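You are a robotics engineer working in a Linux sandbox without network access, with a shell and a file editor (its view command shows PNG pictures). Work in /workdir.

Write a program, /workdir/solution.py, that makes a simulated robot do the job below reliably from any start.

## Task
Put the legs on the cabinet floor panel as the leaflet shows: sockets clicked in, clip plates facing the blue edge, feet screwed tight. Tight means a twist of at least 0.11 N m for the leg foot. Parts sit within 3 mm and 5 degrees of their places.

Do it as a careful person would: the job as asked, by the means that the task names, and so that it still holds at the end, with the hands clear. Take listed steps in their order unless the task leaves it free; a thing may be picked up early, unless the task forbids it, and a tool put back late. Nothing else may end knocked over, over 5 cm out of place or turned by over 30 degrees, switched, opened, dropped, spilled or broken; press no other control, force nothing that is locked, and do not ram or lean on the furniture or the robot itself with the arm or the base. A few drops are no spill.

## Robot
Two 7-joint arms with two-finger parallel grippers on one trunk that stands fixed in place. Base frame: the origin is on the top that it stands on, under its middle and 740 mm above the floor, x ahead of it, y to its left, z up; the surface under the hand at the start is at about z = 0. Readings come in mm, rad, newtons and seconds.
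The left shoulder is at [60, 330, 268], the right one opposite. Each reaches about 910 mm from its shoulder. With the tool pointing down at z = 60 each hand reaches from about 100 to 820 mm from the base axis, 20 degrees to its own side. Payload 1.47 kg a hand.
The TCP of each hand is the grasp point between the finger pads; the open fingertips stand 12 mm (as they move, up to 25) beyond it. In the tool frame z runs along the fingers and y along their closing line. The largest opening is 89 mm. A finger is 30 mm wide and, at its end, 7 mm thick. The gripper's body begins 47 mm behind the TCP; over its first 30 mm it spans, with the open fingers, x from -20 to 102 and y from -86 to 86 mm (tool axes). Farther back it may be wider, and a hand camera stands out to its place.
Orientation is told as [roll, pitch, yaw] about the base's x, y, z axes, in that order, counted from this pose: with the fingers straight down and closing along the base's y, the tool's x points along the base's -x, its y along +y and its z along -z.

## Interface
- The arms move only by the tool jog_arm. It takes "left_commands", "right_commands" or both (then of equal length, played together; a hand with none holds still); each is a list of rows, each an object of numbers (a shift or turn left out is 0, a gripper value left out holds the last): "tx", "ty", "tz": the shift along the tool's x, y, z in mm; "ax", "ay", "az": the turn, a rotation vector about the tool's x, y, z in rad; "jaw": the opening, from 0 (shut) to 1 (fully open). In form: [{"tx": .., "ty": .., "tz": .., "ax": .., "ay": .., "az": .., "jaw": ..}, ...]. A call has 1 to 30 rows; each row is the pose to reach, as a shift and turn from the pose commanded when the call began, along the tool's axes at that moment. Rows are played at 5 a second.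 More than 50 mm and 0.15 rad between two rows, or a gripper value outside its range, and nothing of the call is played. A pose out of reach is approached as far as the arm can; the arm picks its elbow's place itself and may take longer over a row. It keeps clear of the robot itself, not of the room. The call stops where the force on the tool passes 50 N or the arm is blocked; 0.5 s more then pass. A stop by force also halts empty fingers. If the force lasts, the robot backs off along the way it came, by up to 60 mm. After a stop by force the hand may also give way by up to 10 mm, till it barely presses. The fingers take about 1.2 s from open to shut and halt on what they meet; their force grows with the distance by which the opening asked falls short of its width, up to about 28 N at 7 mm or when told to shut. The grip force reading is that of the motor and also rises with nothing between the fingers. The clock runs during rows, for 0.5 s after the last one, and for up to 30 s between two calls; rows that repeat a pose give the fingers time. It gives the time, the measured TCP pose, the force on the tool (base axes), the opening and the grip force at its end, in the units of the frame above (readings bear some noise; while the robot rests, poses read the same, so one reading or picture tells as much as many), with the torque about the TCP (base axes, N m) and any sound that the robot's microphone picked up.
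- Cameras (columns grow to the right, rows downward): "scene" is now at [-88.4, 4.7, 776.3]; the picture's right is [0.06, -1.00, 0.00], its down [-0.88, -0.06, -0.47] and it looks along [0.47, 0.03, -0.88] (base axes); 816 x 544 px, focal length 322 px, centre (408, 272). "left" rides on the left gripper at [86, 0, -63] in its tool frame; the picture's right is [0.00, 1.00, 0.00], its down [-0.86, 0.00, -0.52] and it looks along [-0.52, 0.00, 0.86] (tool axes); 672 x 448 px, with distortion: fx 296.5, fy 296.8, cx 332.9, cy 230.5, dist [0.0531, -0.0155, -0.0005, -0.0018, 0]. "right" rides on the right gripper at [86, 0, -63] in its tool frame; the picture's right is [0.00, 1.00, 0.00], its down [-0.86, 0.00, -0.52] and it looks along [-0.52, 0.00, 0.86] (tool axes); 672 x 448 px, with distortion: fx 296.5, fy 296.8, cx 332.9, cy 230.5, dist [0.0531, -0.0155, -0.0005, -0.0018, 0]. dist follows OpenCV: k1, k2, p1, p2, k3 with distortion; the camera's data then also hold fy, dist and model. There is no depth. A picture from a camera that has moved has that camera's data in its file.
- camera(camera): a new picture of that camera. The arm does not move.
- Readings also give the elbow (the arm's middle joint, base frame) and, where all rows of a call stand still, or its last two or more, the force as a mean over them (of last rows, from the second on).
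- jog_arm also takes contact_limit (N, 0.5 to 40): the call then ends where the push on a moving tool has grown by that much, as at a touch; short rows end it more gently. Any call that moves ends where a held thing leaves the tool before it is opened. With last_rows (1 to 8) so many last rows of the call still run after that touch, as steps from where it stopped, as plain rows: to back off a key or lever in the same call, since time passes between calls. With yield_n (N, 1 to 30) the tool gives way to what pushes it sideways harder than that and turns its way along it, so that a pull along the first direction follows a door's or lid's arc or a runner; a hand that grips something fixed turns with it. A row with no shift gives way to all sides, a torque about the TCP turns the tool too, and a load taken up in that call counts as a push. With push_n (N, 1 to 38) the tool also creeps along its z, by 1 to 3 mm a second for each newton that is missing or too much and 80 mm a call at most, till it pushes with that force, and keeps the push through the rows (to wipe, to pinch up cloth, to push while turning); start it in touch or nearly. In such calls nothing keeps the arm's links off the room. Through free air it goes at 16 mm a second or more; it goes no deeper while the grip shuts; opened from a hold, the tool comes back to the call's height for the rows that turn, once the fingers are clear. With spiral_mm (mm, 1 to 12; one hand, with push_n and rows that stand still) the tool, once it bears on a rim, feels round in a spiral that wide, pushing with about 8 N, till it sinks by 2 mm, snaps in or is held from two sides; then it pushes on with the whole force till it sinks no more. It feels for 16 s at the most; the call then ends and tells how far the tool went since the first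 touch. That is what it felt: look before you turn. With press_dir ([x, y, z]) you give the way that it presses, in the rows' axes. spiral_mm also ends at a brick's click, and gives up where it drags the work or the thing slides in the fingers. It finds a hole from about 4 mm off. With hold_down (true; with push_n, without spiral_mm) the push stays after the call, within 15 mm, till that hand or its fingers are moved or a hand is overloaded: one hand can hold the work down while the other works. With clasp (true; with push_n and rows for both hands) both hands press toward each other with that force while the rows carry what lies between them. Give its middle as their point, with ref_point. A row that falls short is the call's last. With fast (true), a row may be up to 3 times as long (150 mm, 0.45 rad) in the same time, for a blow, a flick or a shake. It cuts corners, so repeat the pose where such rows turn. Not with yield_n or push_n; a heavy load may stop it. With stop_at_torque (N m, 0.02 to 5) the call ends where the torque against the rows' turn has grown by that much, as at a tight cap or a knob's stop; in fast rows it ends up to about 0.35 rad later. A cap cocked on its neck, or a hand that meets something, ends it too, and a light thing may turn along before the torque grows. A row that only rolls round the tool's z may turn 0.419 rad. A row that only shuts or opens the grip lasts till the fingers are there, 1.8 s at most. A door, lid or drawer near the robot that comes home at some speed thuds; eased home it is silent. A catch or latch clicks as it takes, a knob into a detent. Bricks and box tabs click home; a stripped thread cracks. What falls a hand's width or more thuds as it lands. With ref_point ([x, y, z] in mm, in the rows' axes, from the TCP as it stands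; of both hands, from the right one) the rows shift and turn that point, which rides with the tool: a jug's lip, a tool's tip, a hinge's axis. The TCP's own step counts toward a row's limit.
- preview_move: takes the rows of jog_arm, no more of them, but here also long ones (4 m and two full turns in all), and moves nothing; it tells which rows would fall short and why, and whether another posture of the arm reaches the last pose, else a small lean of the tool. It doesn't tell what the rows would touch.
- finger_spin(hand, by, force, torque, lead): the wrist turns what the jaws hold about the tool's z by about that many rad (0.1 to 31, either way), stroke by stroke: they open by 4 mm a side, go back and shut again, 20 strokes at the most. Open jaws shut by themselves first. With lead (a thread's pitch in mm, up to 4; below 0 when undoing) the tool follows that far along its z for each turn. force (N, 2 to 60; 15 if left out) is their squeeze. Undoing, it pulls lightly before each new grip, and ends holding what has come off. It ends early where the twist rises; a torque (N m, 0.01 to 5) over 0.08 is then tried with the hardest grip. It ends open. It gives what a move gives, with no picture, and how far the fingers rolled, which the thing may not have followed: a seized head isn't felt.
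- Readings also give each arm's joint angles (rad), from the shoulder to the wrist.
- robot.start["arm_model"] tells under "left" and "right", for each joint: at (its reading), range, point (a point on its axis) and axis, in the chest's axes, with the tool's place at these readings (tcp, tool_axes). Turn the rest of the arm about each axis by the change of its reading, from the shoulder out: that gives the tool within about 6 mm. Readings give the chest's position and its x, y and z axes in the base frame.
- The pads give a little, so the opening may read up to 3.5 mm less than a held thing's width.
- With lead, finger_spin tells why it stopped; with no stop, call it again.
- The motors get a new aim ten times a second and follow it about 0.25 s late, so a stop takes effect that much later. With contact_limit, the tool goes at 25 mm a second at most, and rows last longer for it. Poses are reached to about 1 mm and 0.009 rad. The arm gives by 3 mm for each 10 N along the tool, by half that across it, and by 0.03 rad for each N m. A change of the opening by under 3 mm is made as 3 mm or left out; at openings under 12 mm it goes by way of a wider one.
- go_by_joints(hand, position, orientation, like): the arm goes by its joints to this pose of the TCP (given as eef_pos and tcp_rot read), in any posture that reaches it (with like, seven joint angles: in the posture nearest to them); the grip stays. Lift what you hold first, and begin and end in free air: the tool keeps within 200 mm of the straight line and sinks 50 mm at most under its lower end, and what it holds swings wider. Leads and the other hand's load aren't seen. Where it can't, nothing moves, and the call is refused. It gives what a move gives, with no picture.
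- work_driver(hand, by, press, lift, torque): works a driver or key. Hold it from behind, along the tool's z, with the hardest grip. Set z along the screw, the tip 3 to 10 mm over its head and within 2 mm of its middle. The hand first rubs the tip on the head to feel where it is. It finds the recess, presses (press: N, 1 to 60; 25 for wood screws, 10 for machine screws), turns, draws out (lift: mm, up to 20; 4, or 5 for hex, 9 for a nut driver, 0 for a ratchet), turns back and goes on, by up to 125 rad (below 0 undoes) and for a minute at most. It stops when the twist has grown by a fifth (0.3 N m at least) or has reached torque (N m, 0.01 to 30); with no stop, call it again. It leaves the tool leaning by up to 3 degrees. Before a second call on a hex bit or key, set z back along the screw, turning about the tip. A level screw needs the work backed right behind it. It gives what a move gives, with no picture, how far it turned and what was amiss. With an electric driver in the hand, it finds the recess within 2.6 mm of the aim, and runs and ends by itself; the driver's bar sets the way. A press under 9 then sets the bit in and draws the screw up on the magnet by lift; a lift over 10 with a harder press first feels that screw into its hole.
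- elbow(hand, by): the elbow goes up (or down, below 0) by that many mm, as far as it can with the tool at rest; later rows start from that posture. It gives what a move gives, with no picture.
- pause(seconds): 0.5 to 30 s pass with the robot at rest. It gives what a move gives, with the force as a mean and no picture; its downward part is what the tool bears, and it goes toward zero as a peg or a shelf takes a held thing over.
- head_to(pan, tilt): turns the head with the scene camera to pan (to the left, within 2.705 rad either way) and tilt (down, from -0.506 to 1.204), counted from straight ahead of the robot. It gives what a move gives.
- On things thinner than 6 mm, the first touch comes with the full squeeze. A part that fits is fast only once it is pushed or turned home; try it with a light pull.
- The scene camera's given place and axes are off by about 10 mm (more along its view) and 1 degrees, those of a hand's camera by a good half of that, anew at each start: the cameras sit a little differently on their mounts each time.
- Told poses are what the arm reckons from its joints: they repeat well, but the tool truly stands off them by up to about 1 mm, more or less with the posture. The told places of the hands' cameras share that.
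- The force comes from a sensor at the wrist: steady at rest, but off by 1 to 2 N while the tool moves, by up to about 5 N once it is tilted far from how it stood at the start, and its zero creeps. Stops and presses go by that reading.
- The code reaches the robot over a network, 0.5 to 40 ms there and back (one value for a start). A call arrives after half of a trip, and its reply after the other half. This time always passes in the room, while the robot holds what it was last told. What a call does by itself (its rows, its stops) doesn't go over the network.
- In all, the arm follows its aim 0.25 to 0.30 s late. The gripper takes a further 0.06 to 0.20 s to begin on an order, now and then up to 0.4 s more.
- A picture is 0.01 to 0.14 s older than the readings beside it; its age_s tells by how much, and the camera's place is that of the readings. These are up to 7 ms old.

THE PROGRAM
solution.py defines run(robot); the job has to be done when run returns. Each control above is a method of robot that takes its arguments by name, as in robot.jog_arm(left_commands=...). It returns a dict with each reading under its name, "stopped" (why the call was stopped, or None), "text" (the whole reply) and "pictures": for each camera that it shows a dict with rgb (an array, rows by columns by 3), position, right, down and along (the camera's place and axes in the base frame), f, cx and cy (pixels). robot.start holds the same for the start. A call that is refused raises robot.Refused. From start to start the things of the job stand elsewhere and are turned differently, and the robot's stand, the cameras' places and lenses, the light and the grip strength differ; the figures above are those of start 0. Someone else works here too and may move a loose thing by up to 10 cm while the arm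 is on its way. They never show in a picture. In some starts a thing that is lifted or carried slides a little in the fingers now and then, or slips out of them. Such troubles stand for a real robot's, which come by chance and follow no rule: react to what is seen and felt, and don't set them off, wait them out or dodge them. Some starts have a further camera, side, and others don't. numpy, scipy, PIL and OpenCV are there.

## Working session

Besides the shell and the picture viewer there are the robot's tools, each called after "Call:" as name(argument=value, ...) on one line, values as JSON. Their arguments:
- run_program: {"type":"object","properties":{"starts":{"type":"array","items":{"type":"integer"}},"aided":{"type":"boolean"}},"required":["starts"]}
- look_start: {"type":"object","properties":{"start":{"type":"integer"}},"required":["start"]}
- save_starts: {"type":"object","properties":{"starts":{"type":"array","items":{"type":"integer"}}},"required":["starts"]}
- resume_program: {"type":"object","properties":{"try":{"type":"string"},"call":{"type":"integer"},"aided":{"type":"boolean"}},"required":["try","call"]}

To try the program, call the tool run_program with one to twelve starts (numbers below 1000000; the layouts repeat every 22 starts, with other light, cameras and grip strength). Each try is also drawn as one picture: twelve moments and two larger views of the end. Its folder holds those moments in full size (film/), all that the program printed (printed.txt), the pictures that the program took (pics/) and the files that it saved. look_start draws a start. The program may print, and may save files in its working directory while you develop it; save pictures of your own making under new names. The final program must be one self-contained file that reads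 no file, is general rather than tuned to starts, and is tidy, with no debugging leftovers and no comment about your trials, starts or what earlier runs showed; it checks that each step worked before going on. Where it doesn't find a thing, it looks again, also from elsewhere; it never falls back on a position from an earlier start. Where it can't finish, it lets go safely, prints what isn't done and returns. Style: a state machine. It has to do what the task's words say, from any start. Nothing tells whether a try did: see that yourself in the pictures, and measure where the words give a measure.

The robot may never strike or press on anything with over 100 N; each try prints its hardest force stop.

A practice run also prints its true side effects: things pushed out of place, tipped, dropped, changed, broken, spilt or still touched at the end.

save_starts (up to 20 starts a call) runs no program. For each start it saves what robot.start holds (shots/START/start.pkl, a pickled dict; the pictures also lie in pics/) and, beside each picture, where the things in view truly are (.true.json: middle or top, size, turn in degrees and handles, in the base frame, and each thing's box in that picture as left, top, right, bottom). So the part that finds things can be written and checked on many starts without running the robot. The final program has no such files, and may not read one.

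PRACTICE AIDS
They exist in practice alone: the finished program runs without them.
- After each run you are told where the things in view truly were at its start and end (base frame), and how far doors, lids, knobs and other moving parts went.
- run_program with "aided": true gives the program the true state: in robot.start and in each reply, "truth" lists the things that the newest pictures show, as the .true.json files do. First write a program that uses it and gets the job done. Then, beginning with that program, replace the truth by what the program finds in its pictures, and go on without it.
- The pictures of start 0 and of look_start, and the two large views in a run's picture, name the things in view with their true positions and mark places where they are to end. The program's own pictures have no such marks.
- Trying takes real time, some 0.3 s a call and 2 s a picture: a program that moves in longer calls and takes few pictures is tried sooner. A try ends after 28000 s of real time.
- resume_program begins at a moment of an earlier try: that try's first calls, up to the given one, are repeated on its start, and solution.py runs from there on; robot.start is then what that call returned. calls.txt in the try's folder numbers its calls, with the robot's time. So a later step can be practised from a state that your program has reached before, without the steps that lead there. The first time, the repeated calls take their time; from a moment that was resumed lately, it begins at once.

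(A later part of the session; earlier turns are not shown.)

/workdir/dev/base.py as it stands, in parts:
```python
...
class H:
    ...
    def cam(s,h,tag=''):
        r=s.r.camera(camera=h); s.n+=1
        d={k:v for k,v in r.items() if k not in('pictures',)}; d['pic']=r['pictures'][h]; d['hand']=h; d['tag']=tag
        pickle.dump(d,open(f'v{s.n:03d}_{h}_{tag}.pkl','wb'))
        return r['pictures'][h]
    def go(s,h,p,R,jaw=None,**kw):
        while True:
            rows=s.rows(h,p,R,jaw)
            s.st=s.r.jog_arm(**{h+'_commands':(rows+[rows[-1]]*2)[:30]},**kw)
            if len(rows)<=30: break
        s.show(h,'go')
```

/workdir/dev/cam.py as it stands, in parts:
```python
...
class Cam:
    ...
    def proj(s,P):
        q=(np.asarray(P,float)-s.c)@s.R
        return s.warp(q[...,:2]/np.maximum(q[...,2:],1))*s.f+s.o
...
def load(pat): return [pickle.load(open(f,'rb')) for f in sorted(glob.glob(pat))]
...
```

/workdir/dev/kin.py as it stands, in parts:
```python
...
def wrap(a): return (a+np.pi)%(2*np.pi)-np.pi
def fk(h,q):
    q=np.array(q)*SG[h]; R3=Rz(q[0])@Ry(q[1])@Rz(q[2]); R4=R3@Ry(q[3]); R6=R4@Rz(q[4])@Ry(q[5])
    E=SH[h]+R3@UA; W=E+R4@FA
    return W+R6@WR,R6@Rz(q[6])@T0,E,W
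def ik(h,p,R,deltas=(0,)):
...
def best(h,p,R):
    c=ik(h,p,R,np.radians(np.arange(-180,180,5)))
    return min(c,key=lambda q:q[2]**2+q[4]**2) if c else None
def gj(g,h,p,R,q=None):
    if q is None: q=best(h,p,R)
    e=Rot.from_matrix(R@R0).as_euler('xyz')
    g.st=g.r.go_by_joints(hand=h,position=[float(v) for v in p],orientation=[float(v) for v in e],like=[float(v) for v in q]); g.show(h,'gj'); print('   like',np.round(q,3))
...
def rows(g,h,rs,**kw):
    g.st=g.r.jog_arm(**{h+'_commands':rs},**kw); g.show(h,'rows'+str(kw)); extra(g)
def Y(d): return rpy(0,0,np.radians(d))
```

View /workdir/start0/pics/000_scene.png

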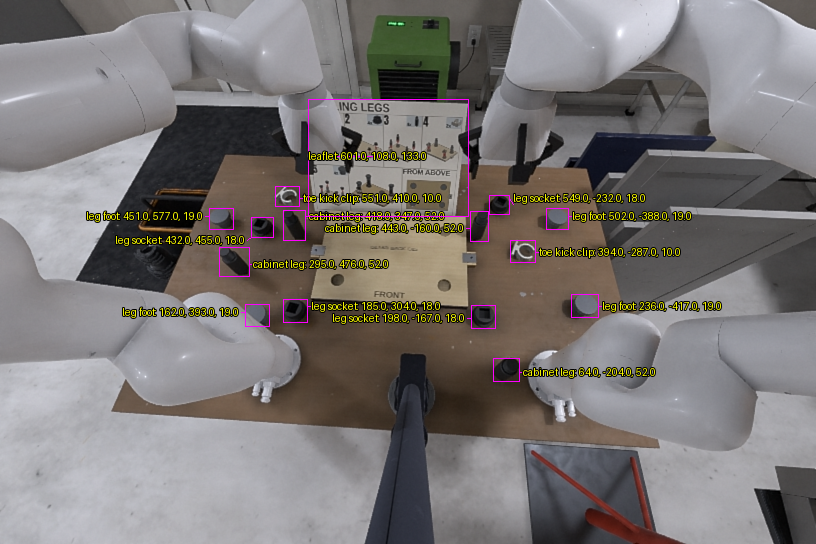

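View /workdir/view/maps.png

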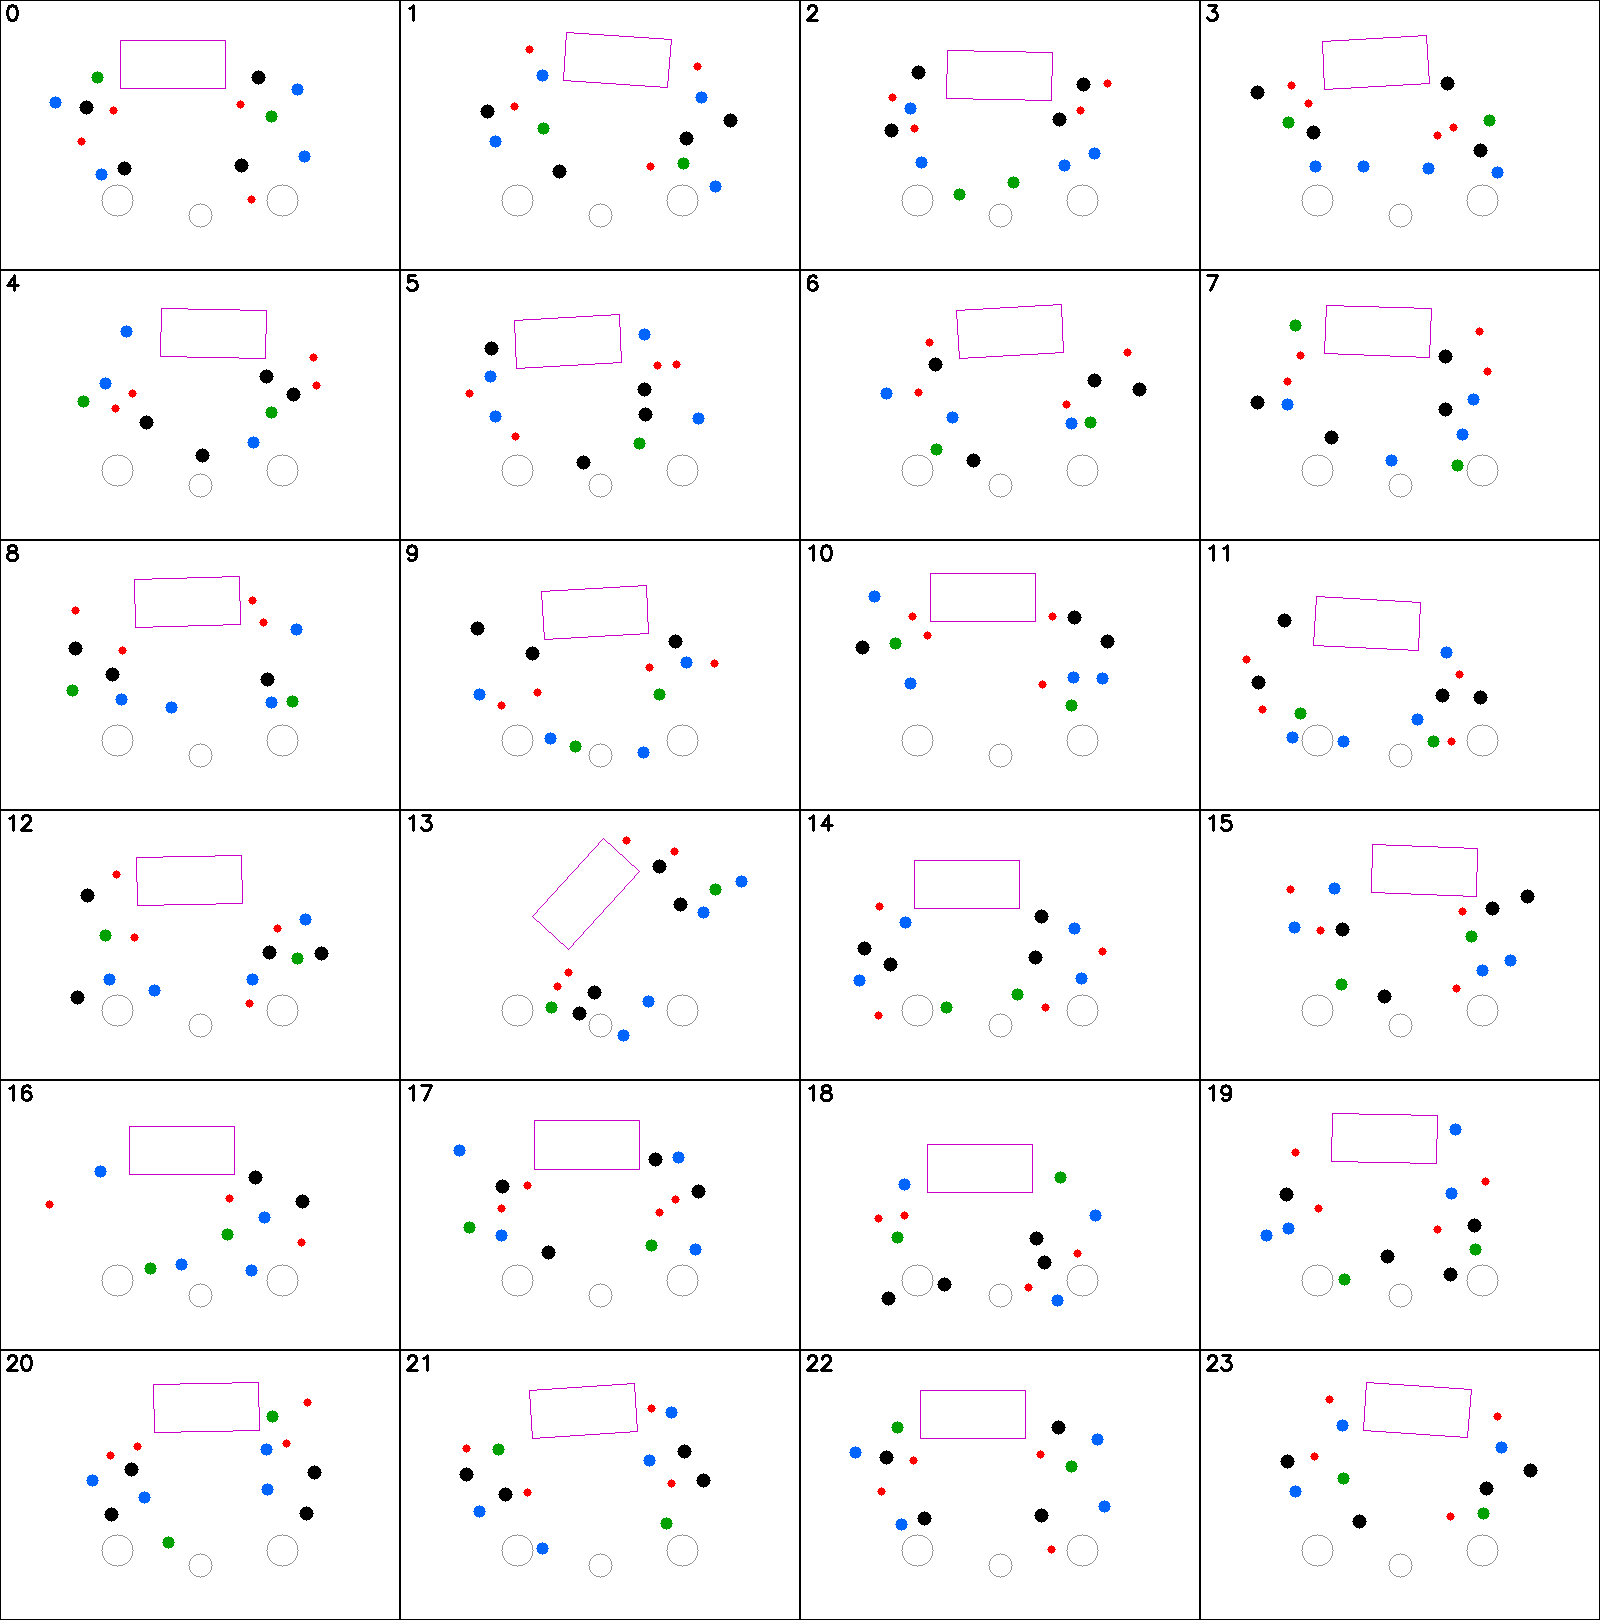

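```bash
cd /workdir; ls view; ls runs/005_start0 runs/009_start0 runs/010_start0 runs/011_start0; cat solution.py | tail -30; cat runs/011_start0/calls.txt | tail -20
```

```text
a.png
b.png
maps.png
sheet0.png
sheet1.png
sheet2.png
sheet3.png
sheet4.png
runs/005_start0:
calls.txt
film
film.png
pics
printed.txt
solution.py
v001_right_panel.pkl
v002_right_panel.pkl
v003_right_panel.pkl
v004_right_panel.pkl
v005_right_panel.pkl
v006_right_panel.pkl
v007_right_panel.pkl
v008_right_panel.pkl
v009_right_panel.pkl
v010_right_panel.pkl
v011_right_panel.pkl
v012_right_leaf.pkl
v013_right_leaf.pkl
v014_right_leaf.pkl
v015_right_leaf.pkl
v016_right_leaf.pkl
v017_left_panel.pkl
v018_left_panel.pkl
v019_left_panel.pkl
v020_left_panel.pkl
v021_left_panel.pkl
v022_left_panel.pkl
v023_left_panel.pkl
v024_left_panel.pkl
v025_left_panel.pkl
v026_left_panel.pkl
v027_left_panel.pkl
v028_right_grip.pkl
v029_right_grip.pkl
v030_right_gripj.pkl
v031_right_gripj.pkl
v032_right_gripj.pkl
v033_right_grip.pkl

runs/009_start0:
calls.txt
film
film.png
pics
printed.txt
solution.py
v001_right_leg.pkl
v002_right_leg.pkl
v003_right_legheld.pkl
v004_left_leg.pkl
v005_right_leg.pkl
v006_left_leg.pkl
v007_right_legheld.pkl
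v008_right_legheld.pkl
v009_right_legheld.pkl
v010_right_legheld.pkl
v011_right_legin.pkl
v012_right_clip.pkl
v013_right_clip.pkl
v014_right_clipheld.pkl
v015_right_clipheld.pkl
v016_right_clipheld.pkl
v017_right_clipheld.pkl
v018_right_clipheld.pkl

runs/010_start0:
calls.txt
film
film.png
pics
printed.txt
solution.py
v001_right_cliprel.pkl
v002_right_clipon.pkl
v003_right_foot.pkl
v004_right_foot.pkl
v005_right_footheld.pkl
v006_left_foot.pkl
v007_left_foot.pkl
v008_right_footheld.pkl
v009_right_footheld.pkl
v010_right_footheld.pkl
v011_right_spin.pkl
v012_right_spin.pkl
v013_right_spin.pkl

runs/011_start0:
calls.txt
film
film.png
pics
printed.txt
solution.py
                q=np.array([q1,q2,q3,q4,q5,q6,q7])
                if (q>LO).all() and (q<HI).all(): out.append(q*SG[h])
    return out
def best(h,p,R):
    c=ik(h,p,R,np.radians(np.arange(-180,180,5)))
    return min(c,key=lambda q:q[2]**2+q[4]**2) if c else None
def gj(g,h,p,R,q=None):
    if q is None: q=best(h,p,R)
    e=Rot.from_matrix(R@R0).as_euler('xyz')
    g.st=g.r.go_by_joints(hand=h,position=[float(v) for v in p],orientation=[float(v) for v in e],like=[float(v) for v in q]); g.show(h,'gj'); print('   like',np.round(q,3))
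def extra(g):
    print('   EXTRA',{k:v for k,v in g.st.items() if not any(k.endswith(e) for e in('_eef_pos','_tcp_rot','_contact_force','_ft_torque','_opening','_grasp_force','angles','_elbow')) and k not in('text','pictures','truth','t','chest position','chest axes','head pan, tilt') and 'allow a turn' not in k})
def rows(g,h,rs,**kw):
    g.st=g.r.jog_arm(**{h+'_commands':rs},**kw); g.show(h,'rows'+str(kw)); extra(g)
def Y(d): return rpy(0,0,np.radians(d))
def tr(g,name,c):
    r=g.r.camera(camera='scene')
    print('   TRUTH',[(t['centre'],t['yaw'],t['tilt'],t['foot_top_z']) for t in r['truth'] if name in t['name'] and np.hypot(*(np.array(t['centre'][:2])-c))<40])
def run(robot):
    g=H(robot); h='right'
    g.st=robot.pause(seconds=.5)
    p,R=g.pose(h)
    g.go(h,[275,-70,220],R)
    gj(g,h,[275,-70,220],Y(-90))
    g.go(h,[275,-70,152],Y(-90),jaw=.8)
    rows(g,h,[{'jaw':0}])
    for k in range(26):
        rows(g,h,[{'az':.015 if k<12 else .04}]*3)
        if k%6==5: tr(g,'',[275,-70])
    rows(g,h,[{'jaw':.8}]); tr(g,'',[275,-70])
131 226.4 s jog_arm
132 226.5 s camera
133 227.7 s jog_arm
134 228.8 s jog_arm
135 230.0 s jog_arm
136 231.2 s jog_arm
137 232.3 s jog_arm
138 233.5 s jog_arm
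139 233.5 s camera
140 234.7 s jog_arm
141 235.9 s jog_arm
142 237.1 s jog_arm
143 238.2 s jog_arm
144 239.4 s jog_arm
145 240.6 s jog_arm
146 240.6 s camera
147 241.8 s jog_arm
148 243.0 s jog_arm
149 244.1 s jog_arm
150 244.1 s camera
```

```bash
cd /workdir; python3 - <<'E'
import sys; sys.path.insert(0,'dev')
from cam import *
V=load('runs/005_start0/v*grip*.pkl')
ims=[]
for v in V:
    p=v['pic']; print(np.round(p['position']),np.round(p['along'],2))
    ims.append(p['rgb'][:,:,::-1])
cv2.imwrite('view/a.png',np.vstack([np.hstack(ims[:3]),np.hstack(ims[3:6])]))
E
grep -n "gj\|^go\|^move" runs/005_start0/printed.txt | tail -16 | cut -c1-150; tail -25 runs/005_start0/solution.py
```

```text
[ 299. -231.  276.] [ 0.24  0.96 -0.15]
[ 299. -231.  276.] [ 0.24  0.96 -0.15]
[ 299. -231.  276.] [ 0.24  0.96 -0.15]
[ 299. -231.  276.] [ 0.24  0.96 -0.15]
[ 299. -231.  276.] [ 0.24  0.96 -0.15]
[ 299. -231.  276.] [ 0.24  0.96 -0.15]
23:go t 47.7 left [359.5, 100.3, 199.3] [-0.002, 0.203, -0.796] F [0.4, -0.3, 0.0] T [0.05, 0.06, 0.01] op 88.8 0.0 q [1.841, -0.271, -1.101, 2.217, -
24:go t 49.9 left [360.3, 139.9, 200.3] [0.002, 0.199, -1.569] F [0.6, -0.3, 0.0] T [0.03, 0.1, 0.04] op 88.8 0.0 q [2.47, -1.543, -1.045, 2.239, -1.1
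25:go t 50.9 left [351.5, 145.0, 206.1] [0.0, 0.196, -1.791] F [0.7, -0.3, -0.3] T [0.04, 0.1, 0.04] op 88.8 0.0 q [2.876, -2.021, -0.689, 2.243, -1.3
26:go t 51.7 left [351.5, 145.0, 206.1] [0.0, 0.201, -1.791] F [0.6, -0.4, -0.2] T [0.05, 0.09, 0.04] op 88.8 0.1 q [2.878, -2.019, -0.691, 2.241, -1.
27:go t 53.3 left [330.5, 100.0, 220.0] [0.002, 0.2, -1.496] F [0.3, -0.5, 0.1] T [0.06, 0.05, 0.02] op 88.8 0.0 q [2.833, -1.782, -0.86, 2.142, -1.24
28:go t 56.5 left [329.5, 159.8, 179.9] [0.003, 0.0, -0.004] F [0.2, -0.5, 0.2] T [0.07, 0.02, 0.0] op 88.8 0.0 q [2.22, -1.693, -1.021, 2.485, -1.192
29:go t 58.1 left [299.8, 230.0, 100.1] [-0.005, 0.0, 0.004] F [0.3, -0.5, 0.0] T [0.07, 0.05, 0.0] op 88.8 0.0 q [1.705, -1.698, -1.237, 2.801, -1.29
30:go t 59.9 left [450.3, 229.7, 99.6] [-0.002, 0.0, 0.003] F [0.5, -0.2, 0.0] T [0.03, 0.08, 0.01] op 88.8 0.1 q [1.977, -1.613, -1.333, 2.335, -1.43
31:go t 61.9 left [399.5, 99.6, 149.4] [0.003, 0.1, 0.599] F [0.2, -0.3, 0.0] T [0.06, 0.04, -0.02] op 88.8 0.1 q [2.318, -1.477, -1.269, 2.227, -1.21
32:go t 63.9 left [330.5, 130.8, 200.1] [0.0, -0.005, -0.004] F [0.5, 0.0, -0.3] T [0.01, 0.07, 0.0] op 88.8 0.0 q [2.255, -1.508, -1.03, 2.417, -1.11
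33:go t 66.9 right [329.4, -131.3, 301.2] [0.191, -0.866, 1.166] F [0.0, -0.2, 0.2] T [-0.04, 0.01, 0.0] op 88.8 0.2 q [1.758, -2.019, -0.955, 2.717, 
34:go t 68.0 left [329.2, 129.5, 200.1] [0.0, 0.004, -0.002] F [0.3, 0.1, -0.2] T [-0.02, 0.06, 0.01] op 88.8 0.1 q [2.258, -1.506, -1.033, 2.414, -1.
35:go t 71.5 left [330.0, 129.4, 200.0] [-0.005, 0.0, -1.566] F [0.4, -0.3, 0.3] T [0.05, 0.06, 0.0] op 88.8 0.1 q [2.403, -1.721, -0.965, 2.389, -1.2
40:go t 80.4 left [329.5, 129.5, 200.1] [-0.004, 0.003, -1.74] F [0.2, -0.5, 0.2] T [0.08, 0.04, 0.0] op 88.8 0.1 q [2.676, -2.019, -0.775, 2.363, -1.
41:go t 81.8 left [330.3, 130.2, 200.3] [0.004, 0.002, -1.499] F [0.5, 0.0, 0.0] T [0.0, 0.08, 0.0] op 88.8 0.0 q [2.555, -1.908, -0.862, 2.377, -1.28
42:go t 85.0 left [329.7, 130.3, 199.5] [0.0, 0.0, 0.002] F [0.1, 0.1, 0.2] T [-0.02, 0.03, -0.01] op 88.8 0.1 q [2.29, -1.562, -1.019, 2.412, -1.134,
    D=rpy(0,0,0)
    g.go('left',[300,450,330],D)
    # panel views, right
    for p,o in [([330,60,300],(0,0,0)),([360,100,330],(0,.5,0)),([360,100,200],(0,.2,-.8)),([360,100,200],(0,.2,-1.57)),([330,100,220],(0,.2,-2.4)),([330,100,260],(0,.2,-3.1)),([330,100,220],(0,.2,-1.5)),([330,60,180],(0,0,0)),([300,-30,100],(0,0,0)),([450,-30,100],(0,0,0)),([400,100,150],(0,.1,.6))]:
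        g.go('right',p,rpy(0,0,o[2])@R0@rpy(0,o[1],0)); g.cam('right','panel')
    # leaflet close
    P=rpy(0,-0.56,0)
    g.go('right',[420,130,250],P)
    for p in [[535,150,225],[535,50,225],[535,-30,225],[495,-20,140],[495,100,140]]:
        g.go('right',p,P); g.cam('right','leaf')
    g.go('right',[330,-150,300],D)
    g.go('left',[330,200,300],D)
    for p,o in [([330,140,300],(0,0,0)),([360,100,330],(0,.5,0)),([360,100,200],(0,.2,-.8)),([360,140,200],(0,.2,-1.57)),([330,160,220],(0,.2,-2.4)),([330,160,260],(0,.2,-3.1)),([330,100,220],(0,.2,-1.5)),([330,160,180],(0,0,0)),([300,230,100],(0,0,0)),([450,230,100],(0,0,0)),([400,100,150],(0,.1,.6))]:
        g.go('left',p,rpy(0,0,o[2])@R0@rpy(0,o[1],0)); g.cam('left','panel')
    # gripper outline: right camera looks along +y at the left hand
    g.go('left',[330,130,200],D)
    g.go('right',[330,-130,300],rpy(0,0,1.57)@R0@rpy(0,-1.03,0))
    for yaw in (0,-1.571,-3.14):
        g.go('left',[330,130,200],rpy(0,0,yaw)); g.cam('right','grip')
        if yaw==-1.571:
            for j in (.7,.45,0):
                g.jaw('left',j,3); g.cam('right','gripj')
            g.jaw('left',1,3)
    g.go('left',[330,130,200],rpy(0,0,-1.5))
    g.go('left',[330,130,200],D)
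```

View /workdir/view/a.png

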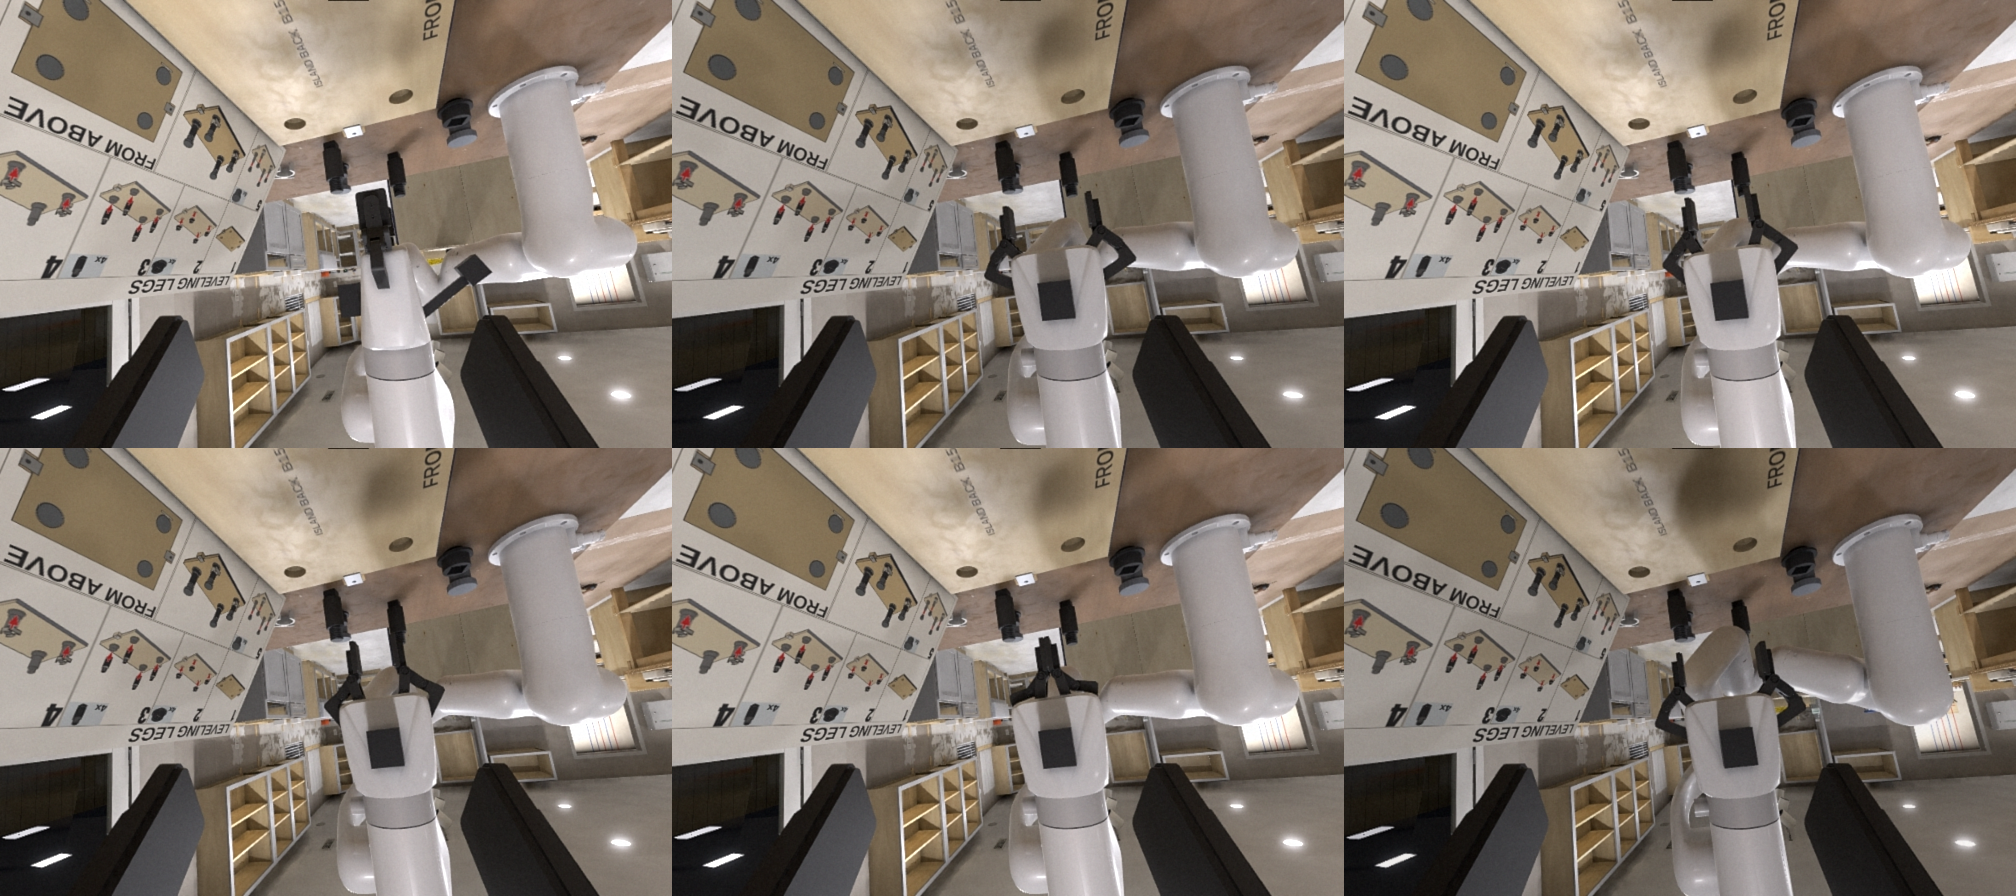

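```bash
cd /workdir; python3 - <<'E'
import sys; sys.path.insert(0,'dev')
from cam import *
V=load('runs/005_start0/v*grip*.pkl'); fix=np.load('dev/cal0.npy')[17:24]
out=[]
for k in (0,1,2,3):
    c=Cam(V[k]['pic'],fix)
    u=np.arange(-120,120,.5); z=np.arange(260,-40,-.5); Z,U=np.meshgrid(z,u,indexing='ij')
    P=np.stack([330+U,U*0+130,200+Z],-1); uv=c.proj(P).astype(np.float32)
    im=cv2.remap(c.pic['rgb'],uv[...,0],uv[...,1],cv2.INTER_CUBIC)[:,:,::-1].copy()
    im=(255*(im/255.)**.7).astype(np.uint8)
    for x in range(-120,120,20): cv2.line(im,((x+120)*2,0),((x+120)*2,600),(0,200,0) if x else (0,0,255),1); 
    for zz in range(-40,260,20): cv2.line(im,(0,(260-zz)*2),(480,(260-zz)*2),(0,200,0) if zz else (0,0,255),1); cv2.putText(im,str(zz),(2,(260-zz)*2-2),0,.4,(255,0,0),1)
    out.append(im)
cv2.imwrite('view/a.png',np.hstack(out))
E
```

```text
(no output)
```

View /workdir/view/a.png

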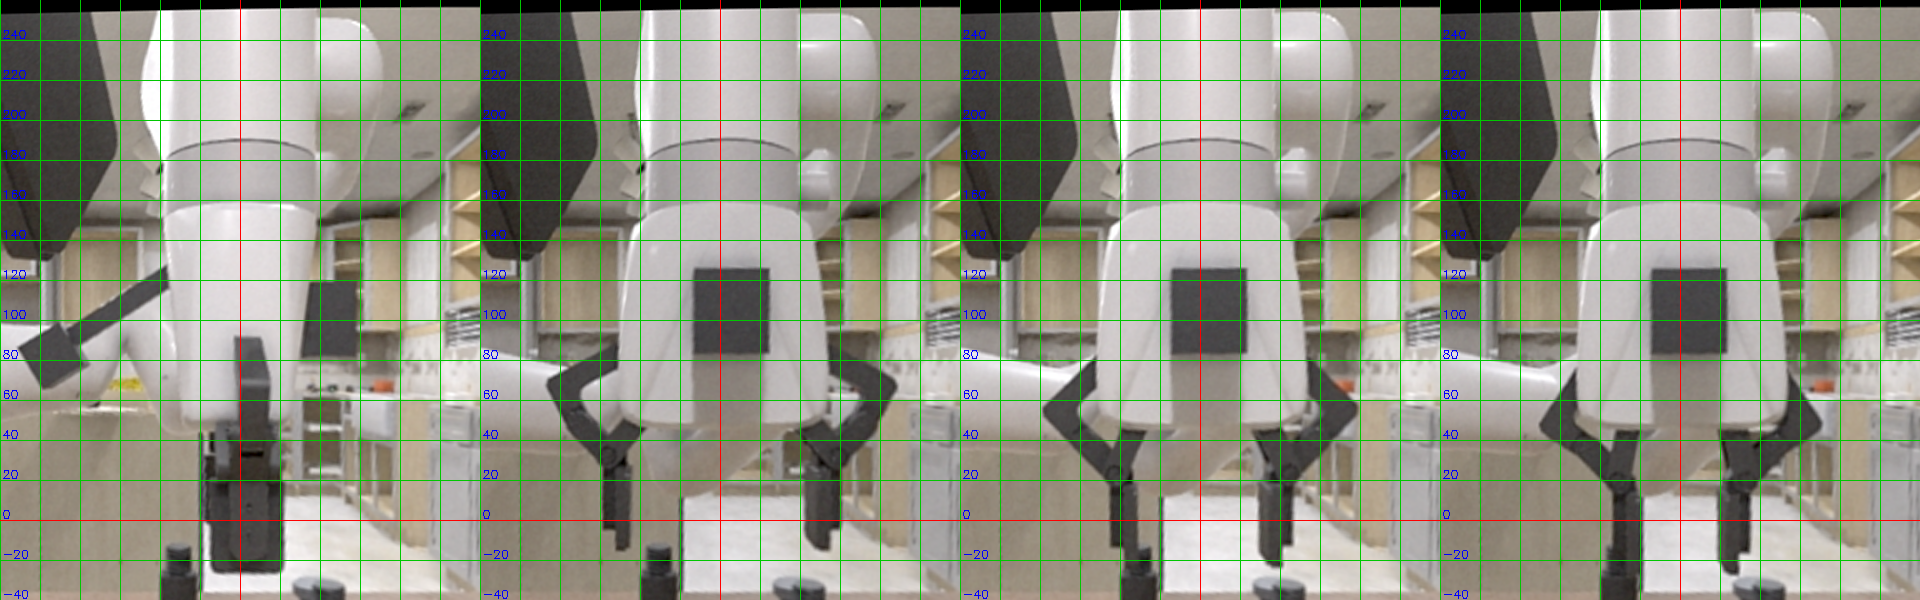

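```bash
cd /workdir; cat dev/base.py dev/kin.py > solution.py; cat >> solution.py <<'E'
def flip(h,p,R):
    c=[q for q in ik(h,p,R,np.radians(np.arange(-180,180,5))) if q[5]<0 and q[3]<3.1]
    return min(c,key=lambda q:q[2]**2+wrap(q[4]-np.pi)**2) if c else None
def tryg(g,h,p,R,q):
    try:
        t=g.st['t']; gj(g,h,p,R,q); print('   took',g.st['t']-t); return True
    except g.r.Refused as e: print('REFUSED',p,np.round(q,2),e); return False
def pv(g,h,p,R,jaw=None):
    r=g.r.preview_move(**{h+'_commands':g.rows(h,p,R,jaw,step=20)}); print('   PREVIEW',p,r['text'][:400].replace('\n',' | '), [k for k in r])
def run(robot):
    g=H(robot); h='left'
    g.go('left',[380,260,340],Y(0))
    R=Y(90+32)
    p=[162,393,200]
    tryg(g,h,p,R,flip(h,p,R))
    g.cam(h,'near'); robot.camera(camera='scene')
    pv(g,h,[162,393,43],R,.8)
    g.go(h,[162,393,70],R,.8); g.cam(h,'near'); robot.camera(camera='scene')
    g.go(h,p,R)
    for r in (110,100,92,84):
        pv(g,h,[60+r*np.cos(.553),330+r*np.sin(.553),200],R,.8)
    tryg(g,h,[275,210,220],Y(90),best(h,[275,210,220],Y(90)))
    tryg(g,h,[380,260,340],Y(90),best(h,[380,260,340],Y(90)))
    h='right'
    for ang in (-30,):
      for r in (120,105,98,90):
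        for yw in (90,180,135):
          a=np.radians(ang); p=[60+r*np.cos(a),-330+r*np.sin(a),200]; R=Y(ang+yw)
          q=flip(h,p,R)
          print('r',r,'yw',yw)
          if q is not None and tryg(g,h,p,R,q): pv(g,h,[p[0],p[1],40],R,.8)
    robot.camera(camera='scene')
E
```

```text
(no output)
```

Call:
run_program(starts=[0])

```text
start 0: the program ran to its end; ended at 9 s after 28 calls; force stops 0; side effects: none; picture: runs/012_start0/film.png
truly, at the start (base frame, mm): cabinet leg middle [295.0, 476.0, 52.0], turned -79.0 degrees; toe kick clip middle [551.0, 410.0, 10.0], turned 154.0 degrees; cabinet leg middle [443.0, -160.0, 52.0], turned -157.0 degrees; toe kick clip middle [394.0, -287.0, 10.0], turned 160.0 degrees; cabinet leg middle [418.0, 347.0, 52.0], turned 95.0 degrees; cabinet leg middle [64.0, -204.0, 52.0], turned 142.0 degrees; leg socket middle [432.0, 455.0, 18.0], turned 167.0 degrees; leg foot middle [162.0, 393.0, 19.0], turned 163.0 degrees; leg socket middle [198.0, -167.0, 18.0], turned -1.0 degrees; leg foot middle [236.0, -417.0, 19.0], turned -14.0 degrees; leg socket middle [185.0, 304.0, 18.0], turned 169.0 degrees; leg foot middle [451.0, 577.0, 19.0], turned -92.0 degrees; leg socket middle [549.0, -232.0, 18.0], turned 60.0 degrees; leg foot middle [502.0, -388.0, 19.0], turned -55.0 degrees; leaflet middle [601.0, 108.0, 133.0], turned -90.0 degrees
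truly, at the end (base frame, mm): cabinet leg middle [295.0, 476.0, 52.0], turned -79.0 degrees; toe kick clip middle [551.0, 410.0, 10.0], turned 154.0 degrees; cabinet leg middle [443.0, -160.0, 52.0], turned -157.0 degrees; toe kick clip middle [394.0, -287.0, 10.0], turned 160.0 degrees; cabinet leg middle [418.0, 347.0, 52.0], turned 95.0 degrees; cabinet leg middle [64.0, -204.0, 52.0], turned 142.0 degrees; leg socket middle [432.0, 455.0, 18.0], turned 167.0 degrees; leg foot middle [162.0, 393.0, 19.0], turned 163.0 degrees; leg socket middle [198.0, -167.0, 18.0], turned -1.0 degrees; leg foot middle [236.0, -417.0, 19.0], turned -14.0 degrees; leg socket middle [185.0, 304.0, 18.0], turned 169.0 degrees; leg foot middle [451.0, 577.0, 19.0], turned -92.0 degrees; leg socket middle [549.0, -232.0, 18.0], turned 60.0 degrees; leg foot middle [502.0, -388.0, 19.0], turned -55.0 degrees; leaflet middle [601.0, 108.0, 133.0], turned -90.0 degrees
from here) ['stopped', 'text', 'left hand would fall short', 'pictures']
gj t 7.2 left [274.9, 209.4, 220.4] [0.002, -0.002, 1.574] F [0.1, 0.2, -0.1] T [-0.02, 0.02, -0.02] op 70.8 0.0 q [0.511, -0.817, 0.002, 2.723, 0.0, 1.239, -1.056] stop None
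   like [ 0.509 -0.821  0.     2.727 -0.     1.236 -1.062]
   took 1.7000000000000002
gj t 8.6 left [380.1, 260.4, 339.6] [0.002, 0.004, 1.567] F [0.3, 0.0, -0.5] T [-0.01, 0.04, -0.01] op 70.8 0.1 q [0.227, -0.51, -0.01, 2.197, -0.002, 1.456, -1.356] stop None
   like [ 0.215 -0.511  0.     2.197 -0.     1.455 -1.355]
   took 1.3999999999999995
r 120 yw 90
REFUSED [np.float64(163.92304845413264), np.float64(-390.0), 200] [-0.18 -0.71 -0.18  2.72  3.01 -1.13 -1.31] it found no way there; nothing moved
r 120 yw 180
REFUSED [np.float64(163.92304845413264), np.float64(-390.0), 200] [-0.18 -0.71 -0.18  2.72  3.01 -1.13 -2.88] it found no way there; nothing moved
r 120 yw 135
REFUSED [np.float64(163.92304845413264), np.float64(-390.0), 200] [-0.18 -0.71 -0.18  2.72  3.01 -1.13 -2.09] it found no way there; nothing moved
r 105 yw 90
REFUSED [np.float64(150.93266739736606), np.float64(-382.5), 200] [-0.2  -0.78 -0.15  2.76  3.03 -1.16 -1.31] it found no way there; nothing moved
r 105 yw 180
REFUSED [np.float64(150.93266739736606), np.float64(-382.5), 200] [-0.2  -0.78 -0.15  2.76  3.03 -1.16 -2.88] it found no way there; nothing moved
r 105 yw 135
REFUSED [np.float64(150.93266739736606), np.float64(-382.5), 200] [-0.2  -0.78 -0.15  2.76  3.03 -1.16 -2.09] it found no way there; nothing moved
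r 98 yw 90
REFUSED [np.float64(144.870489570875), np.float64(-379.0), 200] [-0.21 -0.81 -0.14  2.77  3.03 -1.17 -1.31] it found no way there; nothing moved
r 98 yw 180
REFUSED [np.float64(144.870489570875), np.float64(-379.0), 200] [-0.21 -0.81 -0.14  2.77  3.03 -1.17 -2.88] it found no way there; nothing moved
r 98 yw 135
REFUSED [np.float64(144.870489570875), np.float64(-379.0), 200] [-0.21 -0.81 -0.14  2.77  3.03 -1.17 -2.09] it found no way there; nothing moved
r 90 yw 90
REFUSED [np.float64(137.94228634059948), np.float64(-375.0), 200] [-0.83 -0.84  0.13  2.79 -3.04 -1.19 -1.83] it found no way there; nothing moved
r 90 yw 180
REFUSED [np.float64(137.94228634059948), np.float64(-375.0), 200] [-0.21 -0.84 -0.13  2.79  3.04 -1.19 -2.88] it found no way there; nothing moved
r 90 yw 135
REFUSED [np.float64(137.94228634059948), np.float64(-375.0), 200] [-0.21 -0.84 -0.13  2.79  3.04 -1.19 -2.09] it found no way there; nothing moved
```

```bash
cd /workdir; head -20 runs/012_start0/printed.txt | cut -c1-520
```

```text
go t 1.4 left [379.6, 260.1, 339.6] [0.0, 0.0, 0.0] F [0.0, 0.0, -0.1] T [0.0, 0.0, 0.0] op 88.8 0.0 q [0.618, -0.543, -0.297, 2.196, -0.152, 1.47, -2.765] stop None
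REFUSED [162, 393, 200] [-0.89 -0.71  0.18  2.72 -3.01 -1.13  1.31] it found no way there; nothing moved
   PREVIEW [162, 393, 43] left hand would fall short: row 16, 17, 18, 19, 20 (row 16: the arm would meet the robot's body; short by 10.0 mm and 0.052 rad; no clear posture reaches the last pose from here) ['stopped', 'text', 'left hand would fall short', 'pictures']
go t 4.7 left [212.7, 361.9, 132.5] [-0.003, 0.002, 1.637] F [0.1, -0.2, 0.4] T [0.04, 0.01, 0.0] op 70.8 0.1 q [-0.079, -1.339, -0.162, 3.149, -0.161, 1.328, -1.583] stop None
go t 5.5 left [206.1, 366.2, 141.1] [-0.002, 0.002, 1.703] F [0.5, 0.0, -0.1] T [0.01, 0.08, 0.0] op 70.8 0.1 q [-0.108, -1.382, -0.155, 3.135, -0.154, 1.388, -1.548] stop None
   PREVIEW [np.float64(153.60478890040667), np.float64(387.7766691226684), 200] left hand would fall short: row 1, 2, 3, 4, 5 (row 1: the arm would meet the robot's body; short by 16.0 mm and 0.087 rad; no clear posture reaches the last pose from here) ['stopped', 'text', 'left hand would fall short', 'pictures']
   PREVIEW [np.float64(145.0952626367333), np.float64(382.5242446569713), 200] left hand would fall short: row 1, 2, 3, 4, 5 (row 1: the arm would meet the robot's body; short by 17.0 mm and 0.087 rad; no clear posture reaches the last pose from here) ['stopped', 'text', 'left hand would fall short', 'pictures']
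   PREVIEW [np.float64(138.28764162579466), np.float64(378.3223050844136), 200] left hand would fall short: row 1, 2, 3, 4, 5 (row 1: the arm would meet the robot's body; short by 18.0 mm and 0.087 rad; no clear posture reaches the last pose from here) ['stopped', 'text', 'left hand would fall short', 'pictures']
   PREVIEW [np.float64(131.480020614856), np.float64(374.1203655118559), 200] left hand would fall short: row 1, 2, 3, 4, 5 (row 1: the arm would meet the robot's body; short by 19.0 mm and 0.087 rad; no clear posture reaches the last pose from here) ['stopped', 'text', 'left hand would fall short', 'pictures']
gj t 7.2 left [274.9, 209.4, 220.4] [0.002, -0.002, 1.574] F [0.1, 0.2, -0.1] T [-0.02, 0.02, -0.02] op 70.8 0.0 q [0.511, -0.817, 0.002, 2.723, 0.0, 1.239, -1.056] stop None
   like [ 0.509 -0.821  0.     2.727 -0.     1.236 -1.062]
   took 1.7000000000000002
gj t 8.6 left [380.1, 260.4, 339.6] [0.002, 0.004, 1.567] F [0.3, 0.0, -0.5] T [-0.01, 0.04, -0.01] op 70.8 0.1 q [0.227, -0.51, -0.01, 2.197, -0.002, 1.456, -1.356] stop None
   like [ 0.215 -0.511  0.     2.197 -0.     1.455 -1.355]
   took 1.3999999999999995
r 120 yw 90
REFUSED [np.float64(163.92304845413264), np.float64(-390.0), 200] [-0.18 -0.71 -0.18  2.72  3.01 -1.13 -1.31] it found no way there; nothing moved
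r 120 yw 180
REFUSED [np.float64(163.92304845413264), np.float64(-390.0), 200] [-0.18 -0.71 -0.18  2.72  3.01 -1.13 -2.88] it found no way there; nothing moved
r 120 yw 135
```

```bash
cd /workdir; cat >> dev/kin.py <<'E'
def flip(h,p,R):
    c=[q for q in ik(h,p,R,np.radians(np.arange(-180,180,5))) if q[5]<0 and q[3]<3.1]
    return min(c,key=lambda q:q[2]**2+(q[4]-np.pi)**2) if c else None
def tryg(g,h,p,R,q):
    try:
        t=g.st['t']; gj(g,h,p,R,q); print('   took',round(g.st['t']-t,1)); return True
    except g.r.Refused as e: print('REFUSED',np.round(p),np.round(q,2),e); return False
def tq(g,h,q):
    p,R,_,_=fk(h,q); return tryg(g,h,p,R,q)
def pv(g,h,p,R,jaw=None):
    r=g.r.preview_move(**{h+'_commands':g.rows(h,p,R,jaw,step=20)}); print('   PREVIEW',np.round(p),r['text'][:400].replace('\n',' | '))
def lean(out,deg,yw):
    """tool leaning so that its body tips toward the heading `out` (deg); yw: tool yaw"""
    a=np.radians(out); return Rot.from_rotvec(np.radians(deg)*np.array([-np.sin(a),np.cos(a),0])).as_matrix()@Y(yw)
E
cat dev/base.py dev/kin.py > solution.py; cat >> solution.py <<'E'
def run(robot):
    g=H(robot); h='right'; ang=-30; a=np.radians(ang)
    P=lambda r,z:[60+r*np.cos(a),-330+r*np.sin(a),z]
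    tryg(g,h,P(260,300),Y(ang+180),best(h,P(260,300),Y(ang+180)))
    # leaning
    for r,l,yw in ((120,25,180),(105,30,180),(95,35,180),(105,30,90),(105,40,180),(120,30,20)):
        R=lean(ang,l,ang+yw); p=P(r,40)-R[:,2]*130; q=best(h,p,R); qe=best(h,P(r,40),R)
        print('lean',r,l,yw,None if qe is None else np.round(qe,2))
        if q is not None and tryg(g,h,p,R,q): pv(g,h,P(r,40),R,.8)
    q0=best(h,P(260,300),Y(ang+180)); tq(g,h,q0)
    R=Y(ang+180); q1=flip(h,P(150,260),R); print(q0,q1)
    R=Y(ang+90); q1=flip(h,P(150,260),R); print(q0,q1)
    for f in (.25,.5,.75,1): tq(g,h,q0+(q1-q0)*f)
    robot.camera(camera='scene')
    for r in (150,120,105,98,90):
        for yw in (90,180):
          p=P(r,200); R=Y(ang+yw)
          q=flip(h,p,R)
          print('r',r,'yw',yw)
          if q is not None and tryg(g,h,p,R,q): pv(g,h,[p[0],p[1],40],R,.8)
    robot.camera(camera='scene')
E
```

```text
(no output)
```

Call:
run_program(starts=[0])

```text
start 0: the program ran to its end; ended at 29 s after 31 calls; force stops 0; side effects: none; picture: runs/013_start0/film.png
truly, at the start (base frame, mm): cabinet leg middle [295.0, 476.0, 52.0], turned -79.0 degrees; toe kick clip middle [551.0, 410.0, 10.0], turned 154.0 degrees; cabinet leg middle [443.0, -160.0, 52.0], turned -157.0 degrees; toe kick clip middle [394.0, -287.0, 10.0], turned 160.0 degrees; cabinet leg middle [418.0, 347.0, 52.0], turned 95.0 degrees; cabinet leg middle [64.0, -204.0, 52.0], turned 142.0 degrees; leg socket middle [432.0, 455.0, 18.0], turned 167.0 degrees; leg foot middle [162.0, 393.0, 19.0], turned 163.0 degrees; leg socket middle [198.0, -167.0, 18.0], turned -1.0 degrees; leg foot middle [236.0, -417.0, 19.0], turned -14.0 degrees; leg socket middle [185.0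, 304.0, 18.0], turned 169.0 degrees; leg foot middle [451.0, 577.0, 19.0], turned -92.0 degrees; leg socket middle [549.0, -232.0, 18.0], turned 60.0 degrees; leg foot middle [502.0, -388.0, 19.0], turned -55.0 degrees; leaflet middle [601.0, 108.0, 133.0], turned -90.0 degrees
truly, at the end (base frame, mm): cabinet leg middle [295.0, 476.0, 52.0], turned -79.0 degrees; toe kick clip middle [551.0, 410.0, 10.0], turned 154.0 degrees; cabinet leg middle [443.0, -160.0, 52.0], turned -157.0 degrees; toe kick clip middle [394.0, -287.0, 10.0], turned 160.0 degrees; cabinet leg middle [418.0, 347.0, 52.0], turned 95.0 degrees; cabinet leg middle [64.0, -204.0, 52.0], turned 142.0 degrees; leg socket middle [432.0, 455.0, 18.0], turned 167.0 degrees; leg foot middle [162.0, 393.0, 19.0], turned 163.0 degrees; leg socket middle [198.0, -167.0, 18.0], turned -1.0 degrees; leg foot middle [236.0, -417.0, 19.0], turned -14.0 degrees; leg socket middle [185.0, 304.0, 18.0], turned 169.0 degrees; leg foot middle [451.0, 577.0, 19.0], turned -92.0 degrees; leg socket middle [549.0, -232.0, 18.0], turned 60.0 degrees; leg foot middle [502.0, -388.0, 19.0], turned -55.0 degrees; leaflet middle [601.0, 108.0, 133.0], turned -90.0 degrees
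    ] [-0.25719284 -0.61755683 -0.14510085  2.49220704  3.05362735 -1.26308387
 -1.3962634 ]
gj t 21.2 right [455.9, -452.2, 417.3] [-0.71, 0.636, 2.363] F [0.1, 0.1, 0.2] T [-0.04, 0.03, -0.01] op 88.8 0.0 q [-0.433, -0.728, -0.056, 2.473, 0.738, 0.761, -0.335] stop None
   like [-0.457 -0.73  -0.036  2.476  0.763  0.763 -0.349]
   took 1.6
gj t 22.9 right [440.1, -582.6, 472.5] [-1.291, 0.656, 1.401] F [0.2, 0.1, -0.4] T [-0.03, -0.06, -0.02] op 88.8 0.0 q [-0.382, -0.693, -0.08, 2.484, 1.51, 0.087, -0.688] stop None
   like [-0.39  -0.693 -0.073  2.482  1.527  0.088 -0.698]
   took 1.7
gj t 24.6 right [307.2, -607.4, 337.9] [-0.874, 0.384, 0.972] F [0.4, 0.6, 0.7] T [0.02, 0.07, -0.08] op 88.8 0.0 q [-0.367, -0.654, -0.087, 2.484, 2.327, -0.569, -1.079] stop None
   like [-0.324 -0.655 -0.109  2.487  2.29  -0.588 -1.047]
   took 1.7
gj t 26.1 right [189.4, -404.9, 259.8] [-0.004, 0.005, 1.047] F [0.0, -0.3, 0.1] T [0.04, 0.0, 0.0] op 88.8 0.0 q [-0.197, -0.627, -0.171, 2.496, 3.03, -1.265, -1.351] stop None
   like [-0.257 -0.618 -0.145  2.492  3.054 -1.263 -1.396]
   took 1.5
r 150 yw 90
REFUSED [ 190. -405.  200.] [-0.26 -0.57 -0.16  2.64  3.04 -1.07 -1.4 ] it found no way there; nothing moved
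r 150 yw 180
gj t 28.7 right [189.8, -405.0, 199.9] [0.003, -0.002, 2.618] F [0.0, -0.1, 0.1] T [0.0, 0.0, 0.0] op 88.8 0.0 q [-0.168, -0.581, -0.213, 2.637, 3.007, -1.08, -2.899] stop None
   like [-0.261 -0.573 -0.16   2.637  3.043 -1.074 -2.967]
   took 2.6
   PREVIEW [ 190. -405.   40.] every row is in reach
r 120 yw 90
REFUSED [ 164. -390.  200.] [-0.18 -0.71 -0.18  2.72  3.01 -1.13 -1.31] it found no way there; nothing moved
r 120 yw 180
REFUSED [ 164. -390.  200.] [-0.18 -0.71 -0.18  2.72  3.01 -1.13 -2.88] it found no way there; nothing moved
r 105 yw 90
REFUSED [ 151. -382.  200.] [-0.2  -0.78 -0.15  2.76  3.03 -1.16 -1.31] it found no way there; nothing moved
r 105 yw 180
REFUSED [ 151. -382.  200.] [-0.2  -0.78 -0.15  2.76  3.03 -1.16 -2.88] it found no way there; nothing moved
r 98 yw 90
REFUSED [ 145. -379.  200.] [-0.21 -0.81 -0.14  2.77  3.03 -1.17 -1.31] it found no way there; nothing moved
r 98 yw 180
REFUSED [ 145. -379.  200.] [-0.21 -0.81 -0.14  2.77  3.03 -1.17 -2.88] it found no way there; nothing moved
r 90 yw 90
REFUSED [ 138. -375.  200.] [-0.21 -0.84 -0.13  2.79  3.04 -1.19 -1.31] it found no way there; nothing moved
r 90 yw 180
REFUSED [ 138. -375.  200.] [-0.21 -0.84 -0.13  2.79  3.04 -1.19 -2.88] it found no way there; nothing moved
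```

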